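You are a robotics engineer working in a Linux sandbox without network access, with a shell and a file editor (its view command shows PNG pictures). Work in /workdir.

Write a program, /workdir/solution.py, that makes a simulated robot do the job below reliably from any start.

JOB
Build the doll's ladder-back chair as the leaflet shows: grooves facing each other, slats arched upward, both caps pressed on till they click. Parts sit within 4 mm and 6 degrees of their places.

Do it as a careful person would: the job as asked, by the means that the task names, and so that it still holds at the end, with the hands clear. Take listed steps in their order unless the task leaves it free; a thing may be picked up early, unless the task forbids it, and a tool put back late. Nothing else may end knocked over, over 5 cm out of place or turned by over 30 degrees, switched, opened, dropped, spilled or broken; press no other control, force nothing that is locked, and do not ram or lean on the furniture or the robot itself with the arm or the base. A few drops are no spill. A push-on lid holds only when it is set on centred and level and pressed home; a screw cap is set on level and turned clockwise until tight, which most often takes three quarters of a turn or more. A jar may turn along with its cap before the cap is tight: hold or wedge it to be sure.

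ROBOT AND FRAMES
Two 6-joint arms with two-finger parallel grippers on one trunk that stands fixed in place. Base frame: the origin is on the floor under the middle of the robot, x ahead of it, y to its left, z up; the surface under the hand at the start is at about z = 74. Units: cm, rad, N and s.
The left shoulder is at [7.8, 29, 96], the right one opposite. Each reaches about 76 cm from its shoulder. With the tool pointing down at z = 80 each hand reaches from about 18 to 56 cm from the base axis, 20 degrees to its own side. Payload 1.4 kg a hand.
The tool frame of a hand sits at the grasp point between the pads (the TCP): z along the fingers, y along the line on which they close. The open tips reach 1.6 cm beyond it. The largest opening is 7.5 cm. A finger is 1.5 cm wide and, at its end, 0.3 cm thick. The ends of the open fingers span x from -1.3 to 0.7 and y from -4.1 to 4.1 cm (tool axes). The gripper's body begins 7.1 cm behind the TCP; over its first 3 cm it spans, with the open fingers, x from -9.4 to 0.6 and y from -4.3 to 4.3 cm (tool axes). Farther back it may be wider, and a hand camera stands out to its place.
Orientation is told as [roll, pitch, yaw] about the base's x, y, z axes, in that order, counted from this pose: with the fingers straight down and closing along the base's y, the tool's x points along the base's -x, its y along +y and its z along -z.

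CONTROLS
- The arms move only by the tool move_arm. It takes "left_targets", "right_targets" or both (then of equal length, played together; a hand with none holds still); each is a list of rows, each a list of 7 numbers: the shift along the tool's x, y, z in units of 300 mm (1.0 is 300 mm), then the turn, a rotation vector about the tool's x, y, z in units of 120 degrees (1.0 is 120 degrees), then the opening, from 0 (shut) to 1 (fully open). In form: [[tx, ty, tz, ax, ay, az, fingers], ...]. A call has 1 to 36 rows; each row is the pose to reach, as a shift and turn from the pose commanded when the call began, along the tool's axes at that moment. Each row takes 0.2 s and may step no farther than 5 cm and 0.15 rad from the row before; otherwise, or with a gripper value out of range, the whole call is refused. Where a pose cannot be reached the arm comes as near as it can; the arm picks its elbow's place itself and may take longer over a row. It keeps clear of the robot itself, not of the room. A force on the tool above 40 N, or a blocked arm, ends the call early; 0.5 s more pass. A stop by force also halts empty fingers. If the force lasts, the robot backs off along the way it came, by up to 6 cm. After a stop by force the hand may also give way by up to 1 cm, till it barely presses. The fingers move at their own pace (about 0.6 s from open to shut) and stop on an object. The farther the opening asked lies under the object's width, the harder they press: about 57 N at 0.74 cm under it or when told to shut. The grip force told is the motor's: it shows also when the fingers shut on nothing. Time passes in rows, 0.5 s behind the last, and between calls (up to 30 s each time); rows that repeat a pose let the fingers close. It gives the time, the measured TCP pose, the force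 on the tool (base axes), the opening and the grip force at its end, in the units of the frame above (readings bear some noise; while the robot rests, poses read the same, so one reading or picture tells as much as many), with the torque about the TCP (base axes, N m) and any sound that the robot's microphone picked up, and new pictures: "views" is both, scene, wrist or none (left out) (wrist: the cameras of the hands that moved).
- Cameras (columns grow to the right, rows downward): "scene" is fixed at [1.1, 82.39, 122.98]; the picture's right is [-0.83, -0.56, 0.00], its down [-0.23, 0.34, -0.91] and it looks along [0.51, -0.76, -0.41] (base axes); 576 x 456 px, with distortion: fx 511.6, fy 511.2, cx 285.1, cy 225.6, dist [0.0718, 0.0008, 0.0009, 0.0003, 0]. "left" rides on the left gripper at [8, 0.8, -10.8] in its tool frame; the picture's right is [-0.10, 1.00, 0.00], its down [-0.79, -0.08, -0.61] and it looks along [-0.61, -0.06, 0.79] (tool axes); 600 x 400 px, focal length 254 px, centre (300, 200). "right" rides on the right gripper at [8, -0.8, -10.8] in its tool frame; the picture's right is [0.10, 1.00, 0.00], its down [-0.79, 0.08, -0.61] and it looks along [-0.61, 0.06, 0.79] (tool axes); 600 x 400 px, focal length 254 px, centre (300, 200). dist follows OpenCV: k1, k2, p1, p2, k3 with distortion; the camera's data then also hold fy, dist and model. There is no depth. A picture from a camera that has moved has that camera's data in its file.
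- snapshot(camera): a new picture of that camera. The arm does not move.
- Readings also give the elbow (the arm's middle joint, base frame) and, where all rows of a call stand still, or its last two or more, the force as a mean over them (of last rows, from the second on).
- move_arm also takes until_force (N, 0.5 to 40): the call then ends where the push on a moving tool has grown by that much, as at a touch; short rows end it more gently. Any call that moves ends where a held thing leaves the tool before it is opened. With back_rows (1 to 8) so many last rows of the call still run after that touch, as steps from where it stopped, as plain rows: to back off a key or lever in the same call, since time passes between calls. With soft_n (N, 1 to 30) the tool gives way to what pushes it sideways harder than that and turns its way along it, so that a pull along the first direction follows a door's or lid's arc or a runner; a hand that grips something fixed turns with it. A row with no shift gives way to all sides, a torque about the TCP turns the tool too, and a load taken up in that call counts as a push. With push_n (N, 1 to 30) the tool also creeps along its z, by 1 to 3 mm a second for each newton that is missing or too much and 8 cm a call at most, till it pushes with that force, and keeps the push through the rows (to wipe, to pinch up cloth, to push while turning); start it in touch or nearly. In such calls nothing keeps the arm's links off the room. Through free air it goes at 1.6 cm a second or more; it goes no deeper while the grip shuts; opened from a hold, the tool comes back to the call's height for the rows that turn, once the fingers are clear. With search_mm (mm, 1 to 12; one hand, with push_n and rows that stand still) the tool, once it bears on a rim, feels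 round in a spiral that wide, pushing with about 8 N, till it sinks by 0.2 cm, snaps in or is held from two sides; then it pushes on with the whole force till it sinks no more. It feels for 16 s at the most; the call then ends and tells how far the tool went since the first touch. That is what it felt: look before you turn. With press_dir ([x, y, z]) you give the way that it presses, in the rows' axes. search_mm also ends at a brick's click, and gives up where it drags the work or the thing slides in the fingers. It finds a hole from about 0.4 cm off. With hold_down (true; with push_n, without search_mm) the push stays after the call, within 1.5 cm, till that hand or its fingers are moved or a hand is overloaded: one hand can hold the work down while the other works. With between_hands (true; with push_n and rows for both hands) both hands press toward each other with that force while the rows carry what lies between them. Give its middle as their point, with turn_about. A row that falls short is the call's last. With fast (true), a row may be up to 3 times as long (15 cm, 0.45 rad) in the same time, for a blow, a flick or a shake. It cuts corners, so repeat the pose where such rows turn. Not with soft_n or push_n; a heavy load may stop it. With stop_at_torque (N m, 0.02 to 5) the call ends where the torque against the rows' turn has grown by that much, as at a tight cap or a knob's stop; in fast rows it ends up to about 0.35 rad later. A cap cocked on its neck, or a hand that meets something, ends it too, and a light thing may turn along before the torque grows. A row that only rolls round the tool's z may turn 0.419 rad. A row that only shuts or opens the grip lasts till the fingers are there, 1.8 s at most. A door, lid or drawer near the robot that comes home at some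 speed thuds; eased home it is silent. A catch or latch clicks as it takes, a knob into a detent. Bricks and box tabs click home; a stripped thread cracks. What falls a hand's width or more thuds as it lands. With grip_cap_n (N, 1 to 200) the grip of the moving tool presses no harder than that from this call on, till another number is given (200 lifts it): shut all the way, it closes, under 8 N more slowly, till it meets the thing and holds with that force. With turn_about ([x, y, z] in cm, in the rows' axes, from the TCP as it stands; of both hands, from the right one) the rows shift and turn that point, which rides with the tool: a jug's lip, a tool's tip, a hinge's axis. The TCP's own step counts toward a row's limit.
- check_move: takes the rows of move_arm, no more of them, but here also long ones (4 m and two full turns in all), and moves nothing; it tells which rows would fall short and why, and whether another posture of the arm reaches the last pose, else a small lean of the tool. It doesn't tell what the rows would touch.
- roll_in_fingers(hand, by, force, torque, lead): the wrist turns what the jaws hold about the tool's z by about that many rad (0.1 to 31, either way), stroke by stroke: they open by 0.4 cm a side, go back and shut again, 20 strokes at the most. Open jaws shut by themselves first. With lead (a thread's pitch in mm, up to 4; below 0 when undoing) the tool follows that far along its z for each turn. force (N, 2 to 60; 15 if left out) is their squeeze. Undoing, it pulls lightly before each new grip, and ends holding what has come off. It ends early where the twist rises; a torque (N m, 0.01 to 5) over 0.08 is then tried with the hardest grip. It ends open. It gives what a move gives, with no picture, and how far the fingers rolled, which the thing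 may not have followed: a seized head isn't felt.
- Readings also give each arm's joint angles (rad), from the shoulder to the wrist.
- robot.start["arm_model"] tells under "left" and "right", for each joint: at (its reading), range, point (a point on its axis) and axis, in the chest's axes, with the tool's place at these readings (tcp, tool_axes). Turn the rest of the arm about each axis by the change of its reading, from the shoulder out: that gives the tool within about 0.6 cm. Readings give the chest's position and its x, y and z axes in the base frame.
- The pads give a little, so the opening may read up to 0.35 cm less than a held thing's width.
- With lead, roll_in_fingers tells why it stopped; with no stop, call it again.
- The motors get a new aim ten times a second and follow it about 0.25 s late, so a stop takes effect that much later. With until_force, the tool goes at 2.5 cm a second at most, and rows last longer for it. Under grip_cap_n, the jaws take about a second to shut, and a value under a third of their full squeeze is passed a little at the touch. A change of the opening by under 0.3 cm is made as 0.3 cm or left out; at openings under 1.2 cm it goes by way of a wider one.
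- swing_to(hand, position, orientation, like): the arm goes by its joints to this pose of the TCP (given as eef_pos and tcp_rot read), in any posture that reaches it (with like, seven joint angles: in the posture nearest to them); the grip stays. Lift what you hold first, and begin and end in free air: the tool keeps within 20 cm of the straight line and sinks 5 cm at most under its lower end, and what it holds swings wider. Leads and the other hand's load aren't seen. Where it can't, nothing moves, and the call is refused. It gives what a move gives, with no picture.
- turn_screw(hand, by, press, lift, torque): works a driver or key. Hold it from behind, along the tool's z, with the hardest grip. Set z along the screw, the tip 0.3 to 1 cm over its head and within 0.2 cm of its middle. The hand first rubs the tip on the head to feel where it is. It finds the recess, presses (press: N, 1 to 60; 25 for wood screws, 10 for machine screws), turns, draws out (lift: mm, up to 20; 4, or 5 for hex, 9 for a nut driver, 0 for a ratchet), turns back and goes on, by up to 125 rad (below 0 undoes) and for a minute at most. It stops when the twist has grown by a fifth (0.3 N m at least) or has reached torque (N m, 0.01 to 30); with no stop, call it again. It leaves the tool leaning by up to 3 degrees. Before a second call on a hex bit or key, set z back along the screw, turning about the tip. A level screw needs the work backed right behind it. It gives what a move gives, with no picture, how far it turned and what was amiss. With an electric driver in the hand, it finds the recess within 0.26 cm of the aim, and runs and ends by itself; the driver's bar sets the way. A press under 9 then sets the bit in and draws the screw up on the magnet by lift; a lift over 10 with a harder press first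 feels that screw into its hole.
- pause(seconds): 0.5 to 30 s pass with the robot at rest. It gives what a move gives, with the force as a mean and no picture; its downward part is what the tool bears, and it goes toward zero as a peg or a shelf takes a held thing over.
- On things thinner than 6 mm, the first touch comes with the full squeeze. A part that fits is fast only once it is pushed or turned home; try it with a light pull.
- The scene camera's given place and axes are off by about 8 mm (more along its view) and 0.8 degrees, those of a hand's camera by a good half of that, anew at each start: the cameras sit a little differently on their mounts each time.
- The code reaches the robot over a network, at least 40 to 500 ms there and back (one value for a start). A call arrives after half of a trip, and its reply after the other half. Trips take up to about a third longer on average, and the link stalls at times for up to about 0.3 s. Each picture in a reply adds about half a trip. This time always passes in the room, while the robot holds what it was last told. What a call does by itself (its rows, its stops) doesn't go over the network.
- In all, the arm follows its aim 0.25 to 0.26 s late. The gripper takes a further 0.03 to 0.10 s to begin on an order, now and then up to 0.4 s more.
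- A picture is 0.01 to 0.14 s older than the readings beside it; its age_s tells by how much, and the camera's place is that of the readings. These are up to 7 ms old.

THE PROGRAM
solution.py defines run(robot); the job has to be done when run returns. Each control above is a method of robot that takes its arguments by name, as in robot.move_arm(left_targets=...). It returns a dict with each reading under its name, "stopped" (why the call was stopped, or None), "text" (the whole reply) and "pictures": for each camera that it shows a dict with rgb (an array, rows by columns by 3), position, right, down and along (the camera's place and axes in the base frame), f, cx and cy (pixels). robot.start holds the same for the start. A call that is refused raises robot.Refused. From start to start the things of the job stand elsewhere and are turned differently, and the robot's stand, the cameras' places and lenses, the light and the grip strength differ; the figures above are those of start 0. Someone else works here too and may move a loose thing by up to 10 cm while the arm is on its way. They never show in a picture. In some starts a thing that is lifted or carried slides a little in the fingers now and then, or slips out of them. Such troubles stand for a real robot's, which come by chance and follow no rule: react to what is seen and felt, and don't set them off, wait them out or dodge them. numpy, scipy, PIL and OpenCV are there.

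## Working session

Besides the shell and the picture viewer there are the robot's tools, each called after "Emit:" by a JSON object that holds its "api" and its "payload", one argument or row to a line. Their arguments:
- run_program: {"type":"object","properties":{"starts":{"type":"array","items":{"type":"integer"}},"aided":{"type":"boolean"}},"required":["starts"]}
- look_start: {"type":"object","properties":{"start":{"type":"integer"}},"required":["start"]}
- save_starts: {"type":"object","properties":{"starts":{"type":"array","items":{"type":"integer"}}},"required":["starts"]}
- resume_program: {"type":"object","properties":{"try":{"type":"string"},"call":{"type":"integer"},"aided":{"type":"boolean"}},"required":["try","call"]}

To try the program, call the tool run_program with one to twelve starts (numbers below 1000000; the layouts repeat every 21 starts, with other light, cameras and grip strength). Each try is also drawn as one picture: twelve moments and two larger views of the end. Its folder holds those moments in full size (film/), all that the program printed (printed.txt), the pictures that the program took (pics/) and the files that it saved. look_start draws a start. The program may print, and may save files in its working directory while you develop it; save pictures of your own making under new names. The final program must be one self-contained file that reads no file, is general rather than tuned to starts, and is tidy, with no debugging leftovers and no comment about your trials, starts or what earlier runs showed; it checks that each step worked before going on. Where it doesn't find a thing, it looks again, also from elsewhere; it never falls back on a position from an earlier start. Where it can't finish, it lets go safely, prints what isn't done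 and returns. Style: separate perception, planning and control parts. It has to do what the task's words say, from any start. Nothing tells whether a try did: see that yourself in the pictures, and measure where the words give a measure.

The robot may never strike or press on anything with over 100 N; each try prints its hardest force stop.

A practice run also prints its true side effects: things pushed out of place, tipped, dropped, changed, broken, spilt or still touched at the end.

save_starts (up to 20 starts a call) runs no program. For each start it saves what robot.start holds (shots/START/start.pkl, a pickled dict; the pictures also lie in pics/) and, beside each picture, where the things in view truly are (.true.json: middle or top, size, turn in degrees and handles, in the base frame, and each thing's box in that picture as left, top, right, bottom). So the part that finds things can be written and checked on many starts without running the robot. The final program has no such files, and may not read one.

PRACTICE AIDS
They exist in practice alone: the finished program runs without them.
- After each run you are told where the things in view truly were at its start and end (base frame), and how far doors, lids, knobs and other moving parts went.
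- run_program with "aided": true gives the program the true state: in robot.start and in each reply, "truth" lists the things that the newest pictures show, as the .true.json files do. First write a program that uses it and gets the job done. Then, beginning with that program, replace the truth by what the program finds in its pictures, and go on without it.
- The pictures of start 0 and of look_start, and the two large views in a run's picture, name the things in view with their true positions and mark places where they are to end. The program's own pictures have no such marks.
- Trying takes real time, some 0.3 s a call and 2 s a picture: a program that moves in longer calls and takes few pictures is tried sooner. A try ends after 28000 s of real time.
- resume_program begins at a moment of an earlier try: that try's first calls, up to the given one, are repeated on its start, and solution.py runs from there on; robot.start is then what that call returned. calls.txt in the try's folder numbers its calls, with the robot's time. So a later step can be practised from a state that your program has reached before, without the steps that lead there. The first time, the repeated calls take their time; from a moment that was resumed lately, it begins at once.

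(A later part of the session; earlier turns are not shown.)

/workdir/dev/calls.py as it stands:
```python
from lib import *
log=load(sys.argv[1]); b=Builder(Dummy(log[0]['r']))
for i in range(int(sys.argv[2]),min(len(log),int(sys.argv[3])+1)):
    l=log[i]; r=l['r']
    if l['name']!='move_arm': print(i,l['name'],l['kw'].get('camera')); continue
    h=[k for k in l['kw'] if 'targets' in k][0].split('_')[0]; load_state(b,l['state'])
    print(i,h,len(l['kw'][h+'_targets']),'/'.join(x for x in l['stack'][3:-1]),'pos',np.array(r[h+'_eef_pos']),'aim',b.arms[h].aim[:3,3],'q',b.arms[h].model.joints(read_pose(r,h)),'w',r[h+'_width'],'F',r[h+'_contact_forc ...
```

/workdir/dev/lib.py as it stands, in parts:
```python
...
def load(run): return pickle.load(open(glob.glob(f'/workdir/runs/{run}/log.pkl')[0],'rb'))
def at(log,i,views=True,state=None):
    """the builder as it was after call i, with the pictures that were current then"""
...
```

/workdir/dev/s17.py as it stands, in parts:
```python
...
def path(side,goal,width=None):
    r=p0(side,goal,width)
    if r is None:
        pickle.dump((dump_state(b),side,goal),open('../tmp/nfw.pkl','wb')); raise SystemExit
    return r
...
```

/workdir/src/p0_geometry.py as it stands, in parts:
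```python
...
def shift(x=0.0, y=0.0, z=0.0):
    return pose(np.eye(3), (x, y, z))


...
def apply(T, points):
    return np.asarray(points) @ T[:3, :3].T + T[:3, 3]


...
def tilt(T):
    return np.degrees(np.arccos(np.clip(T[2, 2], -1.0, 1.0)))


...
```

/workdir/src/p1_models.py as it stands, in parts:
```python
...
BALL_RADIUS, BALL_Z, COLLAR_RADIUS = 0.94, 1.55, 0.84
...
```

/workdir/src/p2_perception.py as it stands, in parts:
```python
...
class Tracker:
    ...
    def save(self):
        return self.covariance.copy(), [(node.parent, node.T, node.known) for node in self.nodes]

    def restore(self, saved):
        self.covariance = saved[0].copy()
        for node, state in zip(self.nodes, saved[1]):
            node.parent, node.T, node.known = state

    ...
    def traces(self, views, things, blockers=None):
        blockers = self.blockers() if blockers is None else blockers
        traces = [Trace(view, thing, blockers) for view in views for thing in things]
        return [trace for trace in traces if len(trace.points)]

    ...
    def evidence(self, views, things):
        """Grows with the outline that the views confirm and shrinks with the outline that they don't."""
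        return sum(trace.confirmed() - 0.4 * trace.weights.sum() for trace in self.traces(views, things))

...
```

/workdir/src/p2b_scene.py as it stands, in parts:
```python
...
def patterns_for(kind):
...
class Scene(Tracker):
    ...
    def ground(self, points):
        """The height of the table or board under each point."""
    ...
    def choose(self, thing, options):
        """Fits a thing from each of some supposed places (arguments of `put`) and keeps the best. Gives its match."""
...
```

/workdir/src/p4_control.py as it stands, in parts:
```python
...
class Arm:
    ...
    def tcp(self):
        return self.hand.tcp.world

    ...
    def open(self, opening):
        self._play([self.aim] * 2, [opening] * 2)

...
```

```bash
cd /workdir; grep -n -i "cap" runs/018_start36/dbg.txt | head -50 | cut -c1-220; cat dev/s18.py; cat dev/lib.py
```

```text
7:[4]    try cap 0.92 0.74 [26.14 -9.03 75.22] 0.0
8:[4] find cap True [26.14 -9.03 75.22] 0.94 0.0
9:[4]    try cap 0.87 0.41 [61.42 -3.48 74.92] 86.0
10:[4]    try cap 0.84 0.46 [60.08 -5.5  74.92] 86.0
11:[4]    try cap 0.82 0.52 [60.   -7.21 74.92] 86.0
12:[4]    try cap 0.78 0.58 [ 59.91 -10.75  74.92] 86.0
13:[4] find cap True [ 59.91 -10.75  74.92] -89.83 86.0
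20:[9] astray ['cap'] frL68 boL81 boL79 caL27
25:[19] surprise 6 [('cap', np.float64(0.31), np.float64(0.53))]
38:[27] surprise 3 [('cap', np.float64(0.23), np.float64(0.52))]
41:[31] surprise 3 [('cap', np.float64(0.44), np.float64(0.63))]
47:[48] astray ['cap'] poR85 boR85 caR27
54:[61] astray ['cap'] frL71 poR83 slR80 slR75 slR75 boR74 poR83 frR85 poL75 boL76 paL68 caL76 caL27
68:[100] astray ['cap'] poL82 slL55 boL68 caL29
70:[102] astray ['cap'] poL83 slL73 boL64 caL27
72:[104] astray ['cap'] poL83 slL75 boL64 caL24
78:[115] astray ['cap'] frR82 poR85 slR68 slR75 slR72 boR77 frL73 poL75 boL75 poR83 poL77 paL65 caL20 caL69
84:[132] astray ['cap'] frR83 poR83 poR82 frL76 poL62 poL80 slR71 slR74 slR73 boR79 boL76 paL64 caL21
93:[151] astray ['cap'] frR79 poR84 poR82 frL75 poL72 poL80 boR84 boL75 paR76 slR79 slL70 paL69 boR84 caR81 caL61 caL21 caR31
100:[171] astray ['cap'] frR80 poR80 poR82 frL81 poL72 poL75 boR84 boL75 paR76 paL68 boR81 caR83 caL65 caL19 caR33
102:[175] surprise 3 [('cap', np.float64(0.33), np.float64(0.53))]
103:[175] surprise 6 [('cap', np.float64(0.19), np.float64(0.58))]
118:[213] surprise 3 [('cap', np.float64(0.14), np.float64(0.56))]
128:[235] surprise 3 [('cap', np.float64(0.31), np.float64(0.51))]
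137:[261] surprise 3 [('cap', np.float64(0.25), np.float64(0.53))]
140:[264] cap right [  -0.07   -0.38    2.03 -102.4   122.03   22.7 ] 0.0
141:[267] approach cap [-1.93 -0.31 -3.29  1.34 -0.82 -0.65] frR80 poR82 slR79 slR86 caR83 boR72 boR82
142:[269] approach cap [ 0.12  0.12 -0.16 -0.    0.13 -0.56] frR83 poR81 slR85 caR76 boR73 boR85
147:[281] surprise 3 [('cap', np.float64(0.38), np.float64(0.65))]
156:[305] TROUBLE no hand can take the cap as it lies
157:[313] surprise 3 [('cap', np.float64(0.19), np.float64(0.58))]
158:[313] TROUBLE no hand can take the cap as it lies
159:[317] surprise 3 [('cap', np.float64(0.29), np.float64(0.56))]
160:[317] TROUBLE no hand can take the cap as it lies
161:[321] TROUBLE no hand can take the cap as it lies
162:[325] TROUBLE no hand can take the cap as it lies
163:[329] TROUBLE no hand can take the cap as it lies
164:[333] TROUBLE no hand can take the cap as it lies
165:[337] TROUBLE no hand can take the cap as it lies
166:[341] TROUBLE no hand can take the cap as it lies
167:[345] TROUBLE no hand can take the cap as it lies
from lib import *
# s18.py run thing radius scale calls : prediction (state before the update) over the picture
log=load(sys.argv[1]); k=int(sys.argv[2]); ims=[]
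for i in map(int,sys.argv[6:]):
    j=i
    while log[j]['name']=='snapshot': j-=1
    b=at(log,i,state=j); sc=b.scene; h=list(log[i]['r']['pictures'])[0]
    ims.append(overlay(sc,sc.views[h],s=float(sys.argv[4]),crop=(sc.things[k].centre,int(sys.argv[3])),label=f'{i} {h}'))
sheet('../tmp/a.png',ims,int(sys.argv[5]))
import warnings; warnings.simplefilter("ignore")
import pickle, glob, json, time, sys, os
for f in sorted(glob.glob('/workdir/src/p*.py')): exec(compile(open(f).read(),f,'exec'))
np.set_printoptions(precision=2,suppress=True,linewidth=200)
def overlay(sc,view,things=None,s=2,crop=None,blockers=None,label=''):
    im=cv2.resize(view.image[...,::-1].clip(0,255).astype(np.uint8),None,fx=s,fy=s,interpolation=cv2.INTER_CUBIC)
    for t in sc.traces([view],[t for t in sc.things if t.known] if things is None else things,blockers):
        for u in (t.pixels+.5)*s-.5: im[int(round(u[1])),int(round(u[0]))]=(0,255,0)
    if crop is not None:
        u=(view.project(np.asarray(crop[0],float))[0]*s); r=int(crop[1]*s)
        im=cv2.getRectSubPix(im,(2*r+1,2*r+1),(float(int(np.clip(u[0],r,im.shape[1]-r-1))),float(int(np.clip(u[1],r,im.shape[0]-r-1)))))
    im=np.ascontiguousarray(im[::-1,::-1])
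    if label: cv2.putText(im,label,(3,14),0,.5,(255,255,0),1)
    return im
def sheet(path,ims,cols):
    ims=list(ims); h=max(i.shape[0] for i in ims); w=max(i.shape[1] for i in ims)
    ims=[cv2.copyMakeBorder(i,0,h-i.shape[0],0,w-i.shape[1],0) for i in ims]
    while len(ims)%cols: ims.append(ims[0]*0)
    cv2.imwrite(path,np.vstack([np.hstack(ims[i:i+cols]) for i in range(0,len(ims),cols)]))
def tw(T):
    t=to_twist(T); t[3:]=np.degrees(t[3:]); return t
_src=open('/workdir/dev/wrap.py').read()
exec(_src[_src.index('def dump_state'):_src.index('class Rec')])
def DBG(*a): print(*[round(x,2) if isinstance(x,float) else x for x in a])
class Dummy:
    def __init__(s,start): s.start=start
def load(run): return pickle.load(open(glob.glob(f'/workdir/runs/{run}/log.pkl')[0],'rb'))
def at(log,i,views=True,state=None):
    """the builder as it was after call i, with the pictures that were current then"""
    b=Builder(Dummy(log[0]['r'])); load_state(b,log[i if state is None else state]['state'])
    while views and log[i]['name']=='snapshot':
        for h,p in log[i]['r']['pictures'].items():
            if h not in b.scene.views: b.scene.see(h,p)
        i-=1
    return b
```

```bash
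cd /workdir; cat dev/wrap.py dev/show.py dev/truth.py dev/cl.sh dev/brief.sh
```

```text
# ---- development wrapper
import pickle, time, traceback, re, os
np.set_printoptions(precision=2, suppress=True, linewidth=200)
def tw(T):
    t=to_twist(T); t[3:]=np.degrees(t[3:]); return t
def dump_state(b):
    sc=b.scene; idx=lambda n: None if n is None else (sc.nodes.index(n) if n in sc.nodes else 'keep')
    return dict(cov=sc.covariance.astype(np.float64), nodes=[(idx(n.parent),n.T,n.known) for n in sc.nodes],
        hands={h:(x.read.T,x.width) for h,x in sc.hands.items()}, arms={h:(a.aim,a.opening,a.lead.copy()) for h,a in b.arms.items()},
        extra={k:v for k,v in vars(b).items() if isinstance(v,(int,float,np.ndarray))}, done=[sc.nodes.index(n) for n in getattr(b,'done',[])])
def load_state(b,s):
    sc=b.scene; sc.covariance=s['cov'].copy(); sc.views={}
    for n,(p,T,k) in zip(sc.nodes,s['nodes']):
        if p!='keep': n.parent=None if p is None else sc.nodes[p]
        n.T,n.known=T,k
    for h,(T,w) in s['hands'].items(): sc.hands[h].read.T=T; sc.hands[h].open_to(w)
    for h,(aim,o,l) in s['arms'].items(): b.arms[h].aim,b.arms[h].opening,b.arms[h].lead=aim,o,l.copy()
    vars(b).update(s['extra']); b.done=[sc.nodes[i] for i in s['done']]
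class Rec:
    def __init__(self,robot):
        self.robot=robot; self.start=robot.start; self.Refused=robot.Refused; self.log=[dict(name='start',r=robot.start,state=None)]; self.b=None
    def __getattr__(self,name):
        def f(**kw):
            if self.b: self.log[-1]['state']=dump_state(self.b)
            r=getattr(self.robot,name)(**kw)
            self.log.append(dict(name=name,kw=kw,r=r,state=None,stack=[x.name for x in traceback.extract_stack() if x.filename==f.__code__.co_filename][1:-1]))
            odd=[x for x in r['text'].split('\n') if not re.match(r'(time_s|left_|right_|chest|taken|stops so far|\w+ joints allow|truth)',x)]
            if odd: DBG('   ',' | '.join(odd)[:300])
            return r
        return f
REC=None
def DBG(*a): print('[%d]'%(len(REC.log)-1 if REC else 0),*[round(x,2) if isinstance(x,float) else x for x in a],file=open('dbg.txt','a'))
_init=Builder.__init__
def _init2(self,robot):
    _init(self,robot); robot.b=self
Builder.__init__=_init2
def resumed(robot,run,call):
    log=pickle.load(open(f'/workdir/runs/{run}/log.pkl','rb')); now=robot.start
    robot.start=log[0]['r']; b=Builder(robot); load_state(b,log[call]['state']); robot.log=log[:call+1]
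    for l in robot.log[1:]: l['r'].pop('pictures',0)
    b.clicked=[c.parent for c in b.scene.caps if c in b.done]
    for a in b.arms.values(): a.reply=log[max(i for i in range(call+1) if log[i]['name']=='move_arm')]['r']
    return b
_run=globals().get('run')
def run(robot):
    global REC
    REC=Rec(robot); t0=time.time()
    try: (globals().get('main') or _run)(REC)
    except Exception: DBG(traceback.format_exc()); print(traceback.format_exc()[-200:])
    finally:
        if REC.b: REC.log[-1]['state']=dump_state(REC.b)
        pickle.dump(REC.log,open('log.pkl','wb')); print('calls',len(REC.log),'pics',sum(l['name']=='snapshot' for l in REC.log),'wall %.0f cpu %.0f'%(time.time()-t0,time.process_time()))
from lib import *
# show.py run cols scale [crop=node:radius] calls...
log=load(sys.argv[1]); cols=int(sys.argv[2]); s=float(sys.argv[3]); ims=[]; crop=None; plain=False
for a in sys.argv[4:]:
    if a=='plain': plain=True; continue
    if a.startswith('crop='): crop=a[5:].split(':') if a[5:] else None; continue
    i=int(a); j=i
    while j+1<len(log) and log[j+1]['name']=='snapshot': j+=1
    b=at(log,i,state=j); sc=b.scene; h=list(log[i]['r']['pictures'])[0]
    c=None if not crop else (apply(sc.things[int(crop[0])].world,[float(x) for x in crop[2:5]] or [0,0,0]),int(crop[1]))
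    ims.append(overlay(sc,sc.views[h],things=[] if plain else None,s=s,crop=c,label=f'{i} {h}'))
sheet('../tmp/a.png',ims,cols)
from lib import *
log=load(sys.argv[1]); last=None; F=None; cur={}
for i,l in enumerate(log):
    tr=l['r'].get('truth')
    if not tr or i<int(sys.argv[2]) or i>int(sys.argv[3]): continue
    fr=[t for t in tr if 'frame' in t['name']]
    if not fr: continue
    g=lambda t:np.array(t['centre'],float)
    yaw=fr[0].get('yaw',0)
    F=shift(*g(fr[0]))@turn(Z,yaw)
    rows=[(t['name'].split()[-1][:2],apply(inverse(F),g(t)),t['tilt']) for t in tr if t['name'].split()[-1] in('post','slat','cap','pad')]
    rows=sorted([r for r in rows if np.hypot(*r[1][:2])<8],key=lambda r:(r[0],round(r[1][0]/3),r[1][2]))
    now={(n,round(p[0]/3),round(p[2]/3.6-.25)*(n=='sl')):p for n,p,_ in rows}; now['f']=g(fr[0])
    if any(k not in cur or np.abs(cur[k]-p).max()>0.19 for k,p in now.items()):
        j=i
        while log[j]['name']=='snapshot': j-=1
        print(i,'/'.join(log[j].get('stack',[])[-3:-1]),'F %.1f %.1f %.1f %d t%d'%(*g(fr[0]),yaw,fr[0]['tilt']),' '.join('%s(%.1f %.1f %.1f t%d)'%(n,p[0],p[1]-3.59,p[2],t) for n,p,t in rows).replace('0.0','0').replace('-0 ','0 ')); cur.update(now)
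#!/bin/bash
python calls.py "$@" | awk '/snapshot/{printf " %s%s",$1,substr($3,1,1); next}{print ""; gsub(/ +/," "); gsub(/\[ /,"["); gsub(/ \]/,"]"); gsub(/fit_[a-z]*\/|take\/|\/follow|thread_slat\//,""); printf "%s",$0}'; echo
#!/bin/bash
# brief.sh run [from] : compact log
for r in "$@"; do echo "=== $r"; cut -c1-190 /workdir/runs/$r/dbg.txt | grep -v '   try' | grep -v -E 'approach|hover|offer|DOWN|find board|\] +stopped|press|surprise|\] grip|seat|slid|^ |^\[4\] find (cap|pad)|\] (post|slat|cap|pad) (left|right)' | sed -E 's/( [a-z]{2}[LR][0-9]{2})+ ?[a-zLR0-9]*$//; s/; the commanded.*//; s/\(the readings.*//' | cut -c1-130; done
```

```bash
cd /workdir/dev; export OMP_NUM_THREADS=1 OPENBLAS_NUM_THREADS=1; cat > s21.py <<'E'
from lib import *
for run in sys.argv[1:]:
    log=load(run); print(run)
    for i in (0,3,4):
        for t in log[i]['r'].get('truth',[]):
            if 'cap' in t['name']: print(i,t['centre'],t['tilt'],t.get('yaw'))
    b=at(log,4,state=4)
    for c in b.scene.caps: print('  est',c.centre,tilt(c.world))
E
python s21.py 018_start36 018_start44; grep -n "try cap\|find cap" ../runs/018_start44/dbg.txt; python show.py 018_start36 2 1.6 3 4; cp ../tmp/a.png ../tmp/b.png;  python show.py 018_start44 2 1.6 3 4
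```

```text
018_start36
0 [51.1, 49.6, 76.0] 0 165.0
0 [26.3, -8.9, 75.2] 0 92.0
3 [51.1, 49.6, 76.0] 0 165.0
3 [26.3, -8.9, 75.2] 0 92.0
4 [51.1, 49.6, 76.0] 0 165.0
4 [26.3, -8.9, 75.2] 0 92.0
  est [26.33 -9.02 75.22] 1.0029569411827041e-05
  est [ 59.93 -10.72  74.92] 86.00000056960329
018_start44
0 [43.8, 42.2, 76.0] 0 157.0
0 [42.7, -28.7, 76.0] 0 58.0
3 [43.8, 42.2, 76.0] 0 157.0
3 [42.7, -28.7, 76.0] 0 58.0
4 [43.8, 42.2, 76.0] 0 157.0
4 [42.7, -28.7, 76.0] 0 58.0
  est [ 42.81 -28.77  76.02] 7.824964720612764e-06
  est [43.22 42.49 75.72] 86.00000254194491
7:[4]    try cap 0.93 0.71 [ 42.79 -28.72  76.02] 0.0
8:[4] find cap True [ 42.79 -28.72  76.02] 0.22 0.0
9:[4]    try cap 0.84 0.65 [43.22 42.48 75.72] 86.0
10:[4] find cap True [43.22 42.48 75.72] 26.52 86.0
214:[507]    try cap 0.71 0.77 [34.26 17.07 75.22] 0.0
```

View /workdir/tmp/b.png

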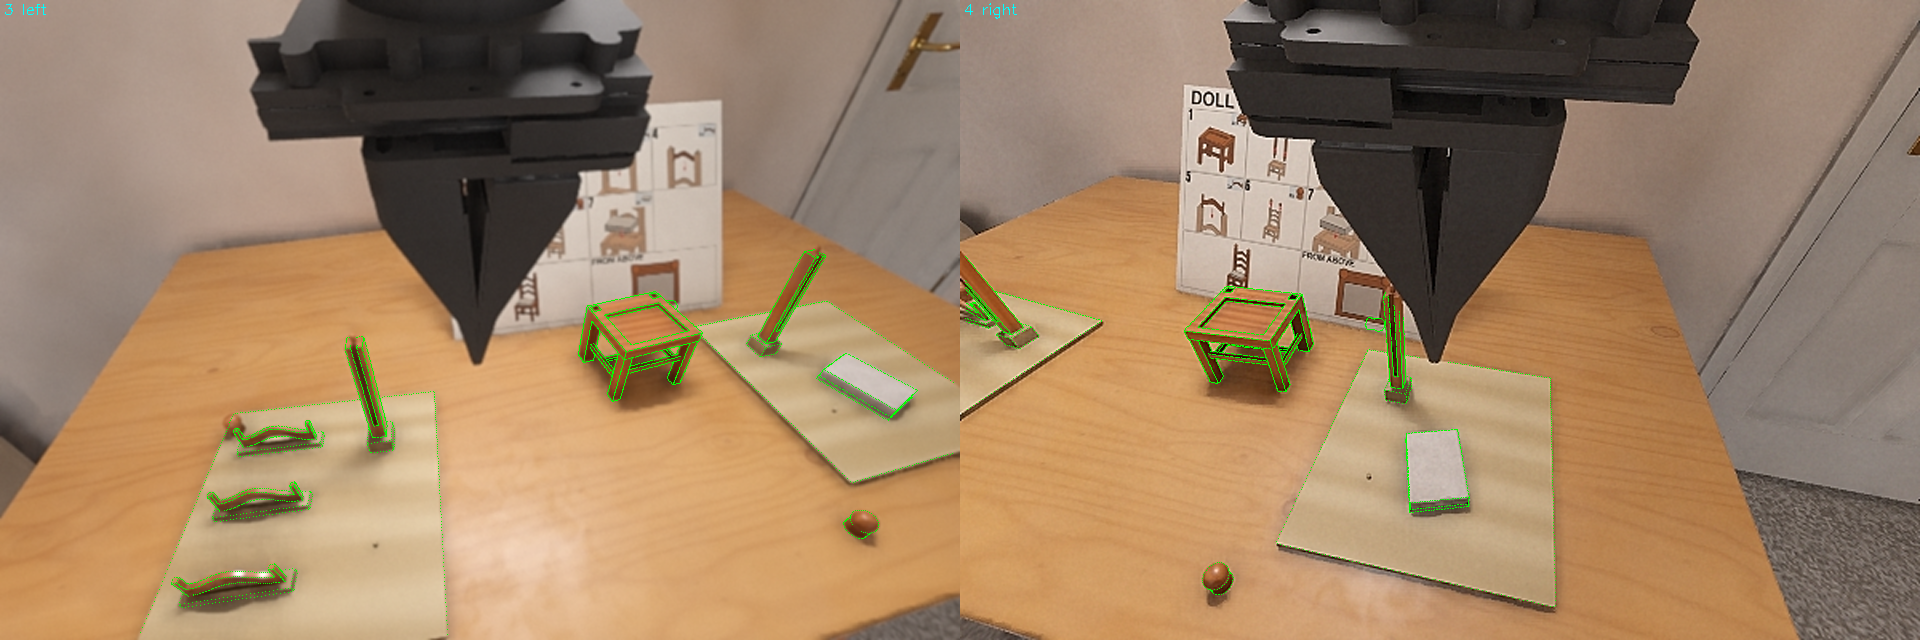

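```bash
cd /workdir; awk -F'[][]' '$2>=400 && $2<=510' runs/018_start44/dbg.txt | cut -c1-200 | head -50; grep -n "astray" runs/018_start*/dbg.txt | grep -v -E "start(36|44|38)" | cut -c1-170 | head -30
```

```text
[401] gauge [0.89 0.85 0.84]
[403] gauge [0.84 0.81 0.58]
[404] view left 29.14 far 26 off 1 seat 1.0
[408] astray ['cap'] frL69 poL57 poL63 slL53 slL63 slL62 frR73 poR66 poR73 slR74 slR75 slR72 boR74 boR77 boL70 paL62 caR36 caR77 caL79
[408] offer [0.33 0.2  1.32] [   0.39    0.      1.83   -0.25 -155.03   -0.71] frL69 poL57 poL63 slL53 slL63 slL62 frR73 poR66 poR73 slR74 slR75 slR72 boR74 boR77 boL70 paL62 caR36 caR77 caL79
[411] offer [ 0.09 -0.07  0.94] frL68 poL58 poL66 slL53 slL61 slL59 frR72 poR67 poR74 slR74 slR77 slR72 caR77 caL76
[414] hover [0.06 0.01 0.37] [-0.09 -0.23 -0.13] slL55
[417] DOWN [ 0.02  0.03 -0.33] [0.9 1.1 1.5] slL57
[420] press 4 [-0.01  0.04 14.98] [0.8 0.1 2.3] 1.77 1.54 0.44
[423] press 9 [-0.    0.03 14.9 ] [-1.1  0.2  9. ] 0.68 1.1 0.11
[426] press 13 [-0.01  0.04 14.91] [-0.5 -0.4 12.3] 1.56 1.3 0.39
[427]     heard: snap
[432] astray ['cap'] frL68 poL61 poL66 slL58 slL60 slL61 caL56 frR62 poR70 poR76 slR75 slR74 slR73 caR62 boR73 boR74 boL70 paL62 caR34
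[432] cap left [ -1.01   0.     1.58   0.   100.     0.  ] 0.0
[436] approach cap [-0.76 -0.41 -3.41 -0.15 -2.33  0.21] boL64 caL50
[438] approach cap [-0.05 -0.01  0.01  0.2  -0.02 -0.51] boL68 caL44
[440] grip 1.68 [-0.21 -0.09  0.42]
[443] gauge [0.45 0.6 ]
[445] gauge [0.63 0.46 0.48]
[446] view right 26.58 far 20 off -6 seat 1.0
[450] surprise 3 [('cap', np.float64(0.38), np.float64(0.53))]
[450] offer [-0.49 -0.26  2.25] [   0.52   -0.07    1.99    0.45 -105.6    -0.07] frR76 poR71 poR78 slR74 slR73 slR74 poL65 poL70 slL66 slL65 caL60 boR77 boR76 paR65 caR53 caL56
[450] surprise 3 [('frame', np.float64(0.54), np.float64(0.76)), ('post', np.float64(0.25), np.float64(0.7)), ('post', np.float64(0.66), np.float64(0.77)), ('slat', np.float64(0.61), np.float64(0.75))
[453] offer [0.09 0.09 1.22] frR76 poR70 poR77 slR74 slR72 slR73 poL65 poL70 slL64 slL63 caL58 caR28 caL54
[456] surprise 3 [('cap', np.float64(0.06), np.float64(0.64))]
[456] hover [ 0.02 -0.01  0.56] [-0.02 -0.68 -0.26] slL53
[459] surprise 3 [('post', np.float64(0.28), np.float64(0.67)), ('post', np.float64(0.67), np.float64(0.71)), ('slat', np.float64(0.27), np.float64(0.64)), ('slat', np.float64(0.28), np.float64(0.63))
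[459] DOWN [-0.2  -0.34  0.14] [-1.2 -0.5  0.2] caL42
[462] surprise 3 [('post', np.float64(0.35), np.float64(0.66)), ('post', np.float64(0.43), np.float64(0.7)), ('slat', np.float64(0.5), np.float64(0.55)), ('slat', np.float64(0.28), np.float64(0.64)), 
[462] hover [-0.1   0.19  0.57] [ 0.38  0.51 -0.61] caR38
[465] astray ['cap'] frR77 poR64 poR78 slR75 slR76 slR74 poL65 poL72 slL61 slL65 slL64 caL62 caL32 caR33
[465] TROUBLE the cap is not where it was
[472] astray ['cap'] frR70 poR58 poR70 slR65 slR64 slR69 caR51 frL62 poL59 poL64 slL56 slL54 slL55 caL62 boL60 boR70 boR69 paR57 boL68 paL59 caL38
[473] gauge [0.41 0.53]
[475] gauge [0.61 0.56 0.4 ]
[476] view right 26.47 far 20 off -5 seat 1.0
[480] surprise 6 [('cap', np.float64(0.44), np.float64(0.62))]
[480] surprise 6 [('cap', np.float64(0.42), np.float64(0.67))]
[480] offer [-0.96 -0.15  2.52] [  0.53  -0.04   1.29   1.84 -77.88   0.67] frR76 poR65 poR75 slR77 slR76 slR77 poL68 poL69 slL65 slL64 caL64 boR75 boR73 paR64 caR62 caL67
[480] surprise 3 [('cap', np.float64(0.4), np.float64(0.54))]
[483] surprise 6 [('frame', np.float64(0.54), np.float64(0.62)), ('post', np.float64(0.27), np.float64(0.54)), ('post', np.float64(0.52), np.float64(0.74)), ('slat', np.float64(0.36), np.float64(0.75)
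[483] surprise 3 [('cap', np.float64(0.45), np.float64(0.58))]
[483] offer [ 0.22  0.09 -0.89] frR61 poR53 poR73 slR75 slR75 slR57 poL52 poL74 slL71 slL61 caL66 caL58 caR64
[484]     stopped in row 12 (left hand): the force on the tool passed its limit at 40 N (the readings are from after the stop); the commanded pose is now the measured one
[484] TROUBLE stopped in row 12 (left hand): the force on the tool passed its limit at 40 N (the readings are from after the stop); the commanded pose is now the measured one
[496] gauge [0.7  0.72 0.57]
[496] lay down left [35.2  16.12 75.25]
[502] cap left [ -0.99   0.     1.75   0.   110.     0.  ] 0.0
[505] approach cap [ 0.9   0.07 -2.63 -1.21 -0.52  0.67] frL71 caL43 boL62
[507] surprise 3 [('board', np.float64(0.37), np.float64(0.81))]
runs/018_start33/dbg.txt:154:[379] astray ['pad'] frR82 paR37 poR63 poR85 slR80 slR87 slR80 caR74 boR72
runs/018_start33/dbg.txt:156:[381] astray ['pad'] frR81 paR39 poR62 poR84 slR79 slR86 slR83 caR79 boR72
runs/018_start37/dbg.txt:118:[297] astray ['cap'] frR78 poR81 slR80 boR81 caR16 boR76 paR47 caR76
runs/018_start37/dbg.txt:175:[446] astray ['pad'] frR80 paR39 poR66 poR82 slR85 slR76 slR80 boR80
runs/018_start39/dbg.txt:67:[151] astray ['pad'] frR77 poR83 slR78 slR76 slR73 boR76 frL80 poL78 boL74 poL80 poR79 paL40 caL76 caR80
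runs/018_start40/dbg.txt:17:[7] astray ['frame'] frR37 poR82 slR69 slR81 boR77 caR81
```

```bash
cd /workdir; sed -n '/^class CapShape/,/^def /p' src/p1_models.py; sed -n '/^def grasps_for/,/^def /p;/^def all_grasps_for/,/^def /p;/^def held_from_above/,/^class /p' src/p3b_planner.py
```

```text
class CapShape(Shape):
    """A ball on a collar; its outline depends on where it is seen from."""

    def __init__(self):
        super().__init__(0.1)
        self.solid(np.vstack([circle(COLLAR_RADIUS, z, 12) for z in (0, 0.95)]))
        ball = np.vstack([circle(np.cos(a), np.sin(a), 8) for a in np.radians([-70, -35, 0, 35, 70])])
        self.solid(ball * BALL_RADIUS + BALL_Z * Z)

    def outline(self, eye):
        toward = eye - BALL_Z * Z
        sine = min(BALL_RADIUS / np.linalg.norm(toward), 1.0)
        across = unit(np.cross(toward, Z) + 1e-9 * X)
        axes = np.array([across, np.cross(unit(toward), across), unit(toward)])
        ball = BALL_RADIUS * circle(np.sqrt(1 - sine ** 2), sine, 40) @ axes + BALL_Z * Z
        lines = [pair for loop in (ball, circle(COLLAR_RADIUS, 0, 40)) for pair in zip(loop, np.roll(loop, 1, 0))]
        lines += [(foot, foot + 0.95 * Z) for foot in (across * COLLAR_RADIUS, -across * COLLAR_RADIUS)]
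        points, steps, edge = sample_lines(lines, self.spacing)
        return points, steps, np.where(edge < 80, edge // 5, edge)


def frame_shape():
def grasps_for(kind):
    """The grasps from above, by which a part is put in and pressed home."""
    if kind == 'frame':
        rims = [((m * 4.43, -0.7), 90, 1.15) for m in (-1, 1)] + [((0, -3.97), 0, 0.8), ((0, 3.26), 0, 2.22)]
        return [Grasp(tips_at((*spot, RECESS_Z + 0.06), yaw + flip, pitch), width, width + 2.2, abs(pitch - 14) / 20)
                for spot, yaw, width in rims for flip in (0, 180) for pitch in (8, 20, 32)]
    if kind == 'post':
        return [Grasp(tool_pose(height * Z, yaw, pitch), 1.5, 4.2, abs(pitch - 34) / 12 + 4 * (yaw != 180))
                for yaw in (0, 90, 180, 270) for pitch, height in ((25, 11.0), (34, 10.2), (42, 10.2), (50, 10.2))]
    if kind == 'slat':
        return [Grasp(way @ tips_at((0.5, 0, 1.8), 0, pitch), 0.4, 2.6, pitch / 20 + abs(lean) / 2, turn(X, lean))
                for way in EITHER_WAY for pitch in (15, 22, 29, 36, 43) for lean in (0, -6, 6, -12, 12)]
    if kind == 'cap':
        return [Grasp(tool_pose(BALL_Z * Z, yaw, pitch) @ shift(x=0.15, z=-0.6), 1.85, 4.0, abs(pitch - 25) / 20)
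                for yaw in range(0, 360, 20) for pitch in (5, 15, 25, 35, 45)]
    return [Grasp(way @ tips_at((0, 0, 0.75), 0, pitch), 5.5, 7.5, abs(pitch - 10) / 20)
            for way in EITHER_WAY for pitch in (-20, -10, 0, 10, 20, 30)]


def side_grasps_for(kind):
def all_grasps_for(kind):
    return grasps_for(kind) + side_grasps_for(kind)


def final_grasps_for(kind):
def held_from_above(part):
    return tilt(part.T) > 120


def pokes_at(point):
    """The ways of setting the shut fingertips on a point of a part."""
    return [Grasp(tips_at(point, yaw, pitch), 0.0, 0.0, pitch / 30) for yaw in (0, 90, 180, 270) for pitch in (10, 25, 40)]


def hooks_at(point):
    """The ways of setting the rear fingertip of an open hand on a point of the seat, leaning away from the chair's back."""
    return [Grasp(shift(*point) @ turn(X, lean) @ shift(y=-3.75) @ way @ tips_at((0, 0, 0), 0, pitch), 7.2, 7.5,
                  abs(lean - 20) / 4 + abs(pitch - 15) / 20)
            for lean in (15, 18, 21, 24) for way in EITHER_WAY for pitch in (0, 15, 30)]


class Mating:
```

```bash
cd /workdir/dev; export OMP_NUM_THREADS=1 OPENBLAS_NUM_THREADS=1; cat > s22.py <<'E'
from lib import *
import re
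pat=patterns_for('cap')[0]
def test(log,i,k):
    b=at(log,i,state=i); sc=b.scene; cap=sc.caps[k]; views=list(sc.views.values())
    tr=[t for l in log[:i+1] for t in l['r'].get('truth',[]) if 'cap' in t['name']][::-1]
    t=min(tr,key=lambda t:np.linalg.norm(np.array(t['centre'])-cap.centre))
    if np.linalg.norm(np.array(t['centre'])-cap.centre)>3: return
    ball=apply(cap.world,BALL_Z*Z); T=shift(*ball[:2],sc.ground(ball)); s0=sc.save(); out=[]
    for rest in pat.rests:
        sc.restore(s0); m,_=sc.choose(cap,[(None,T@rest,pat.doubt,T)])
        out.append((sc.evidence(views,[cap]),m,sum(x.weights.sum() for x in sc.traces(views,[cap]))))
    out=np.array(out); j=1+out[1:,0].argmax()
    print('  ',i,'true tilt',t['tilt'],'stand',out[0],'lie',out[j])
for run in sorted(glob.glob('/workdir/runs/%s_*'%sys.argv[1])):
    log=load(os.path.basename(run)); print(run[-11:])
    for k in (0,1): test(log,4,k)
    calls=[int(m) for m in re.findall(r'\[(\d+)\] approach cap \[[^\]]*?-[23]\.\d+ ',open(run+'/dbg.txt').read())]
    for i in calls:
        b=at(log,i,state=i); h=list(log[i]['r']['pictures'])[0]
        test(log,i,int(np.argmin([np.linalg.norm(c.centre-b.scene.hands[h].tcp.position) for c in b.scene.caps])))
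E
python s22.py 018
```

```text
018_start33
   4 true tilt 0 stand [17.91  0.77 47.22] lie [ 8.18  0.47 49.23]
   4 true tilt 0 stand [19.74  0.78 51.09] lie [ 7.74  0.47 53.54]
   233 true tilt 0 stand [28.75  0.85 64.42] lie [19.18  0.65 75.35]
   273 true tilt 0 stand [28.86  0.82 68.24] lie [15.91  0.61 76.16]
018_start34
   4 true tilt 0 stand [17.49  0.78 44.97] lie [ 5.79  0.41 49.01]
   4 true tilt 0 stand [14.26  0.67 51.26] lie [ 6.24  0.43 48.33]
   308 true tilt 0 stand [29.17  0.82 68.64] lie [20.53  0.67 76.66]
   348 true tilt 0 stand [26.68  0.79 68.45] lie [13.45  0.59 69.75]
018_start35
   4 true tilt 0 stand [24.47  0.8  58.11] lie [10.77  0.49 61.56]
   4 true tilt 0 stand [15.61  0.71 43.93] lie [ 9.74  0.5  47.56]
   269 true tilt 0 stand [29.37  0.84 67.25] lie [20.05  0.66 76.41]
   312 true tilt 0 stand [27.53  0.82 65.59] lie [21.22  0.69 72.34]
018_start36
   4 true tilt 0 stand [29.99  0.74 79.99] lie [ 6.6   0.4  80.77]
   267 true tilt 0 stand [29.1   0.83 67.65] lie [20.4   0.67 75.36]
018_start37
   4 true tilt 0 stand [19.73  0.77 49.31] lie [ 9.34  0.49 52.07]
   4 true tilt 0 stand [ 9.13  0.72 27.5 ] lie [ 8.72  0.72 31.71]
   304 true tilt 0 stand [29.03  0.82 68.52] lie [19.74  0.66 76.41]
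   350 true tilt 0 stand [25.74  0.79 66.18] lie [18.4   0.65 72.19]
018_start38
   4 true tilt 0 stand [14.25  0.71 43.5 ] lie [ 9.39  0.54 46.86]
   4 true tilt 0 stand [16.41  0.68 48.09] lie [ 4.89  0.41 47.5 ]
   279 true tilt 0 stand [22.13  0.74 64.44] lie [17.68  0.64 73.67]
   320 true tilt 0 stand [29.11  0.83 67.67] lie [21.22  0.69 74.26]
018_start39
   4 true tilt 0 stand [17.88  0.77 46.4 ] lie [ 6.4   0.44 48.22]
   4 true tilt 0 stand [14.7   0.65 52.86] lie [ 4.25  0.47 53.65]
   295 true tilt 0 stand [27.67  0.81 67.16] lie [17.35  0.63 74.6 ]
   342 true tilt 0 stand [25.24  0.77 68.8 ] lie [15.57  0.61 72.99]
018_start40
   4 true tilt 0 stand [23.82  0.75 62.67] lie [14.15  0.62 58.43]
   4 true tilt 0 stand [21.1   0.76 57.04] lie [ 7.81  0.47 60.54]
   273 true tilt 0 stand [28.94  0.82 69.18] lie [18.98  0.65 77.39]
   335 true tilt 1 stand [0. 0. 0.] lie [0. 0. 0.]
   377 true tilt 1 stand [0. 0. 0.] lie [0. 0. 0.]
   458 true tilt 0 stand [0. 0. 0.] lie [0. 0. 0.]
   536 true tilt 0 stand [0. 0. 0.] lie [0. 0. 0.]
   624 true tilt 0 stand [0. 0. 0.] lie [0. 0. 0.]
   667 true tilt 0 stand [0. 0. 0.] lie [0. 0. 0.]
018_start41
   4 true tilt 0 stand [23.47  0.73 68.59] lie [ 2.74  0.39 71.96]
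   4 true tilt 0 stand [12.12  0.72 37.81] lie [ 8.9   0.64 36.91]
   354 true tilt 0 stand [25.78  0.78 67.17] lie [12.1   0.56 76.34]
   400 true tilt 0 stand [24.74  0.76 68.36] lie [13.55  0.58 76.14]
018_start43
   4 true tilt 0 stand [16.54  0.73 49.56] lie [ 7.58  0.45 51.84]
   4 true tilt 0 stand [14.97  0.83 35.04] lie [ 9.71  0.67 35.55]
   320 true tilt 0 stand [27.43  0.8  68.43] lie [16.37  0.61 76.45]
   362 true tilt 0 stand [28.3   0.82 67.4 ] lie [20.1   0.67 73.94]
018_start44
   4 true tilt 0 stand [17.56  0.71 54.25] lie [ 3.59  0.36 58.38]
   4 true tilt 0 stand [ 7.95  0.65 32.12] lie [ 8.43  0.66 31.99]
   394 true tilt 0 stand [26.62  0.8  66.65] lie [19.16  0.66 73.96]
   436 true tilt 0 stand [21.97  0.74 63.83] lie [ 7.22  0.5  71.74]
   505 true tilt 0 stand [17.21  0.78 45.64] lie [11.76  0.6  57.48]
   512 true tilt 0 stand [22.57  0.75 64.29] lie [ 4.79  0.46 74.16]
018_start45
   4 true tilt 0 stand [19.6   0.75 54.66] lie [ 7.03  0.41 52.73]
   281 true tilt 0 stand [28.09  0.82 67.66] lie [18.83  0.65 75.21]
   321 true tilt 87 stand [ 8.95  0.54 63.39] lie [16.59  0.68 59.71]
   339 true tilt 90 stand [ 5.54  0.48 65.24] lie [20.38  0.69 70.5 ]
   383 true tilt 1 stand [0. 0. 0.] lie [0. 0. 0.]
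```

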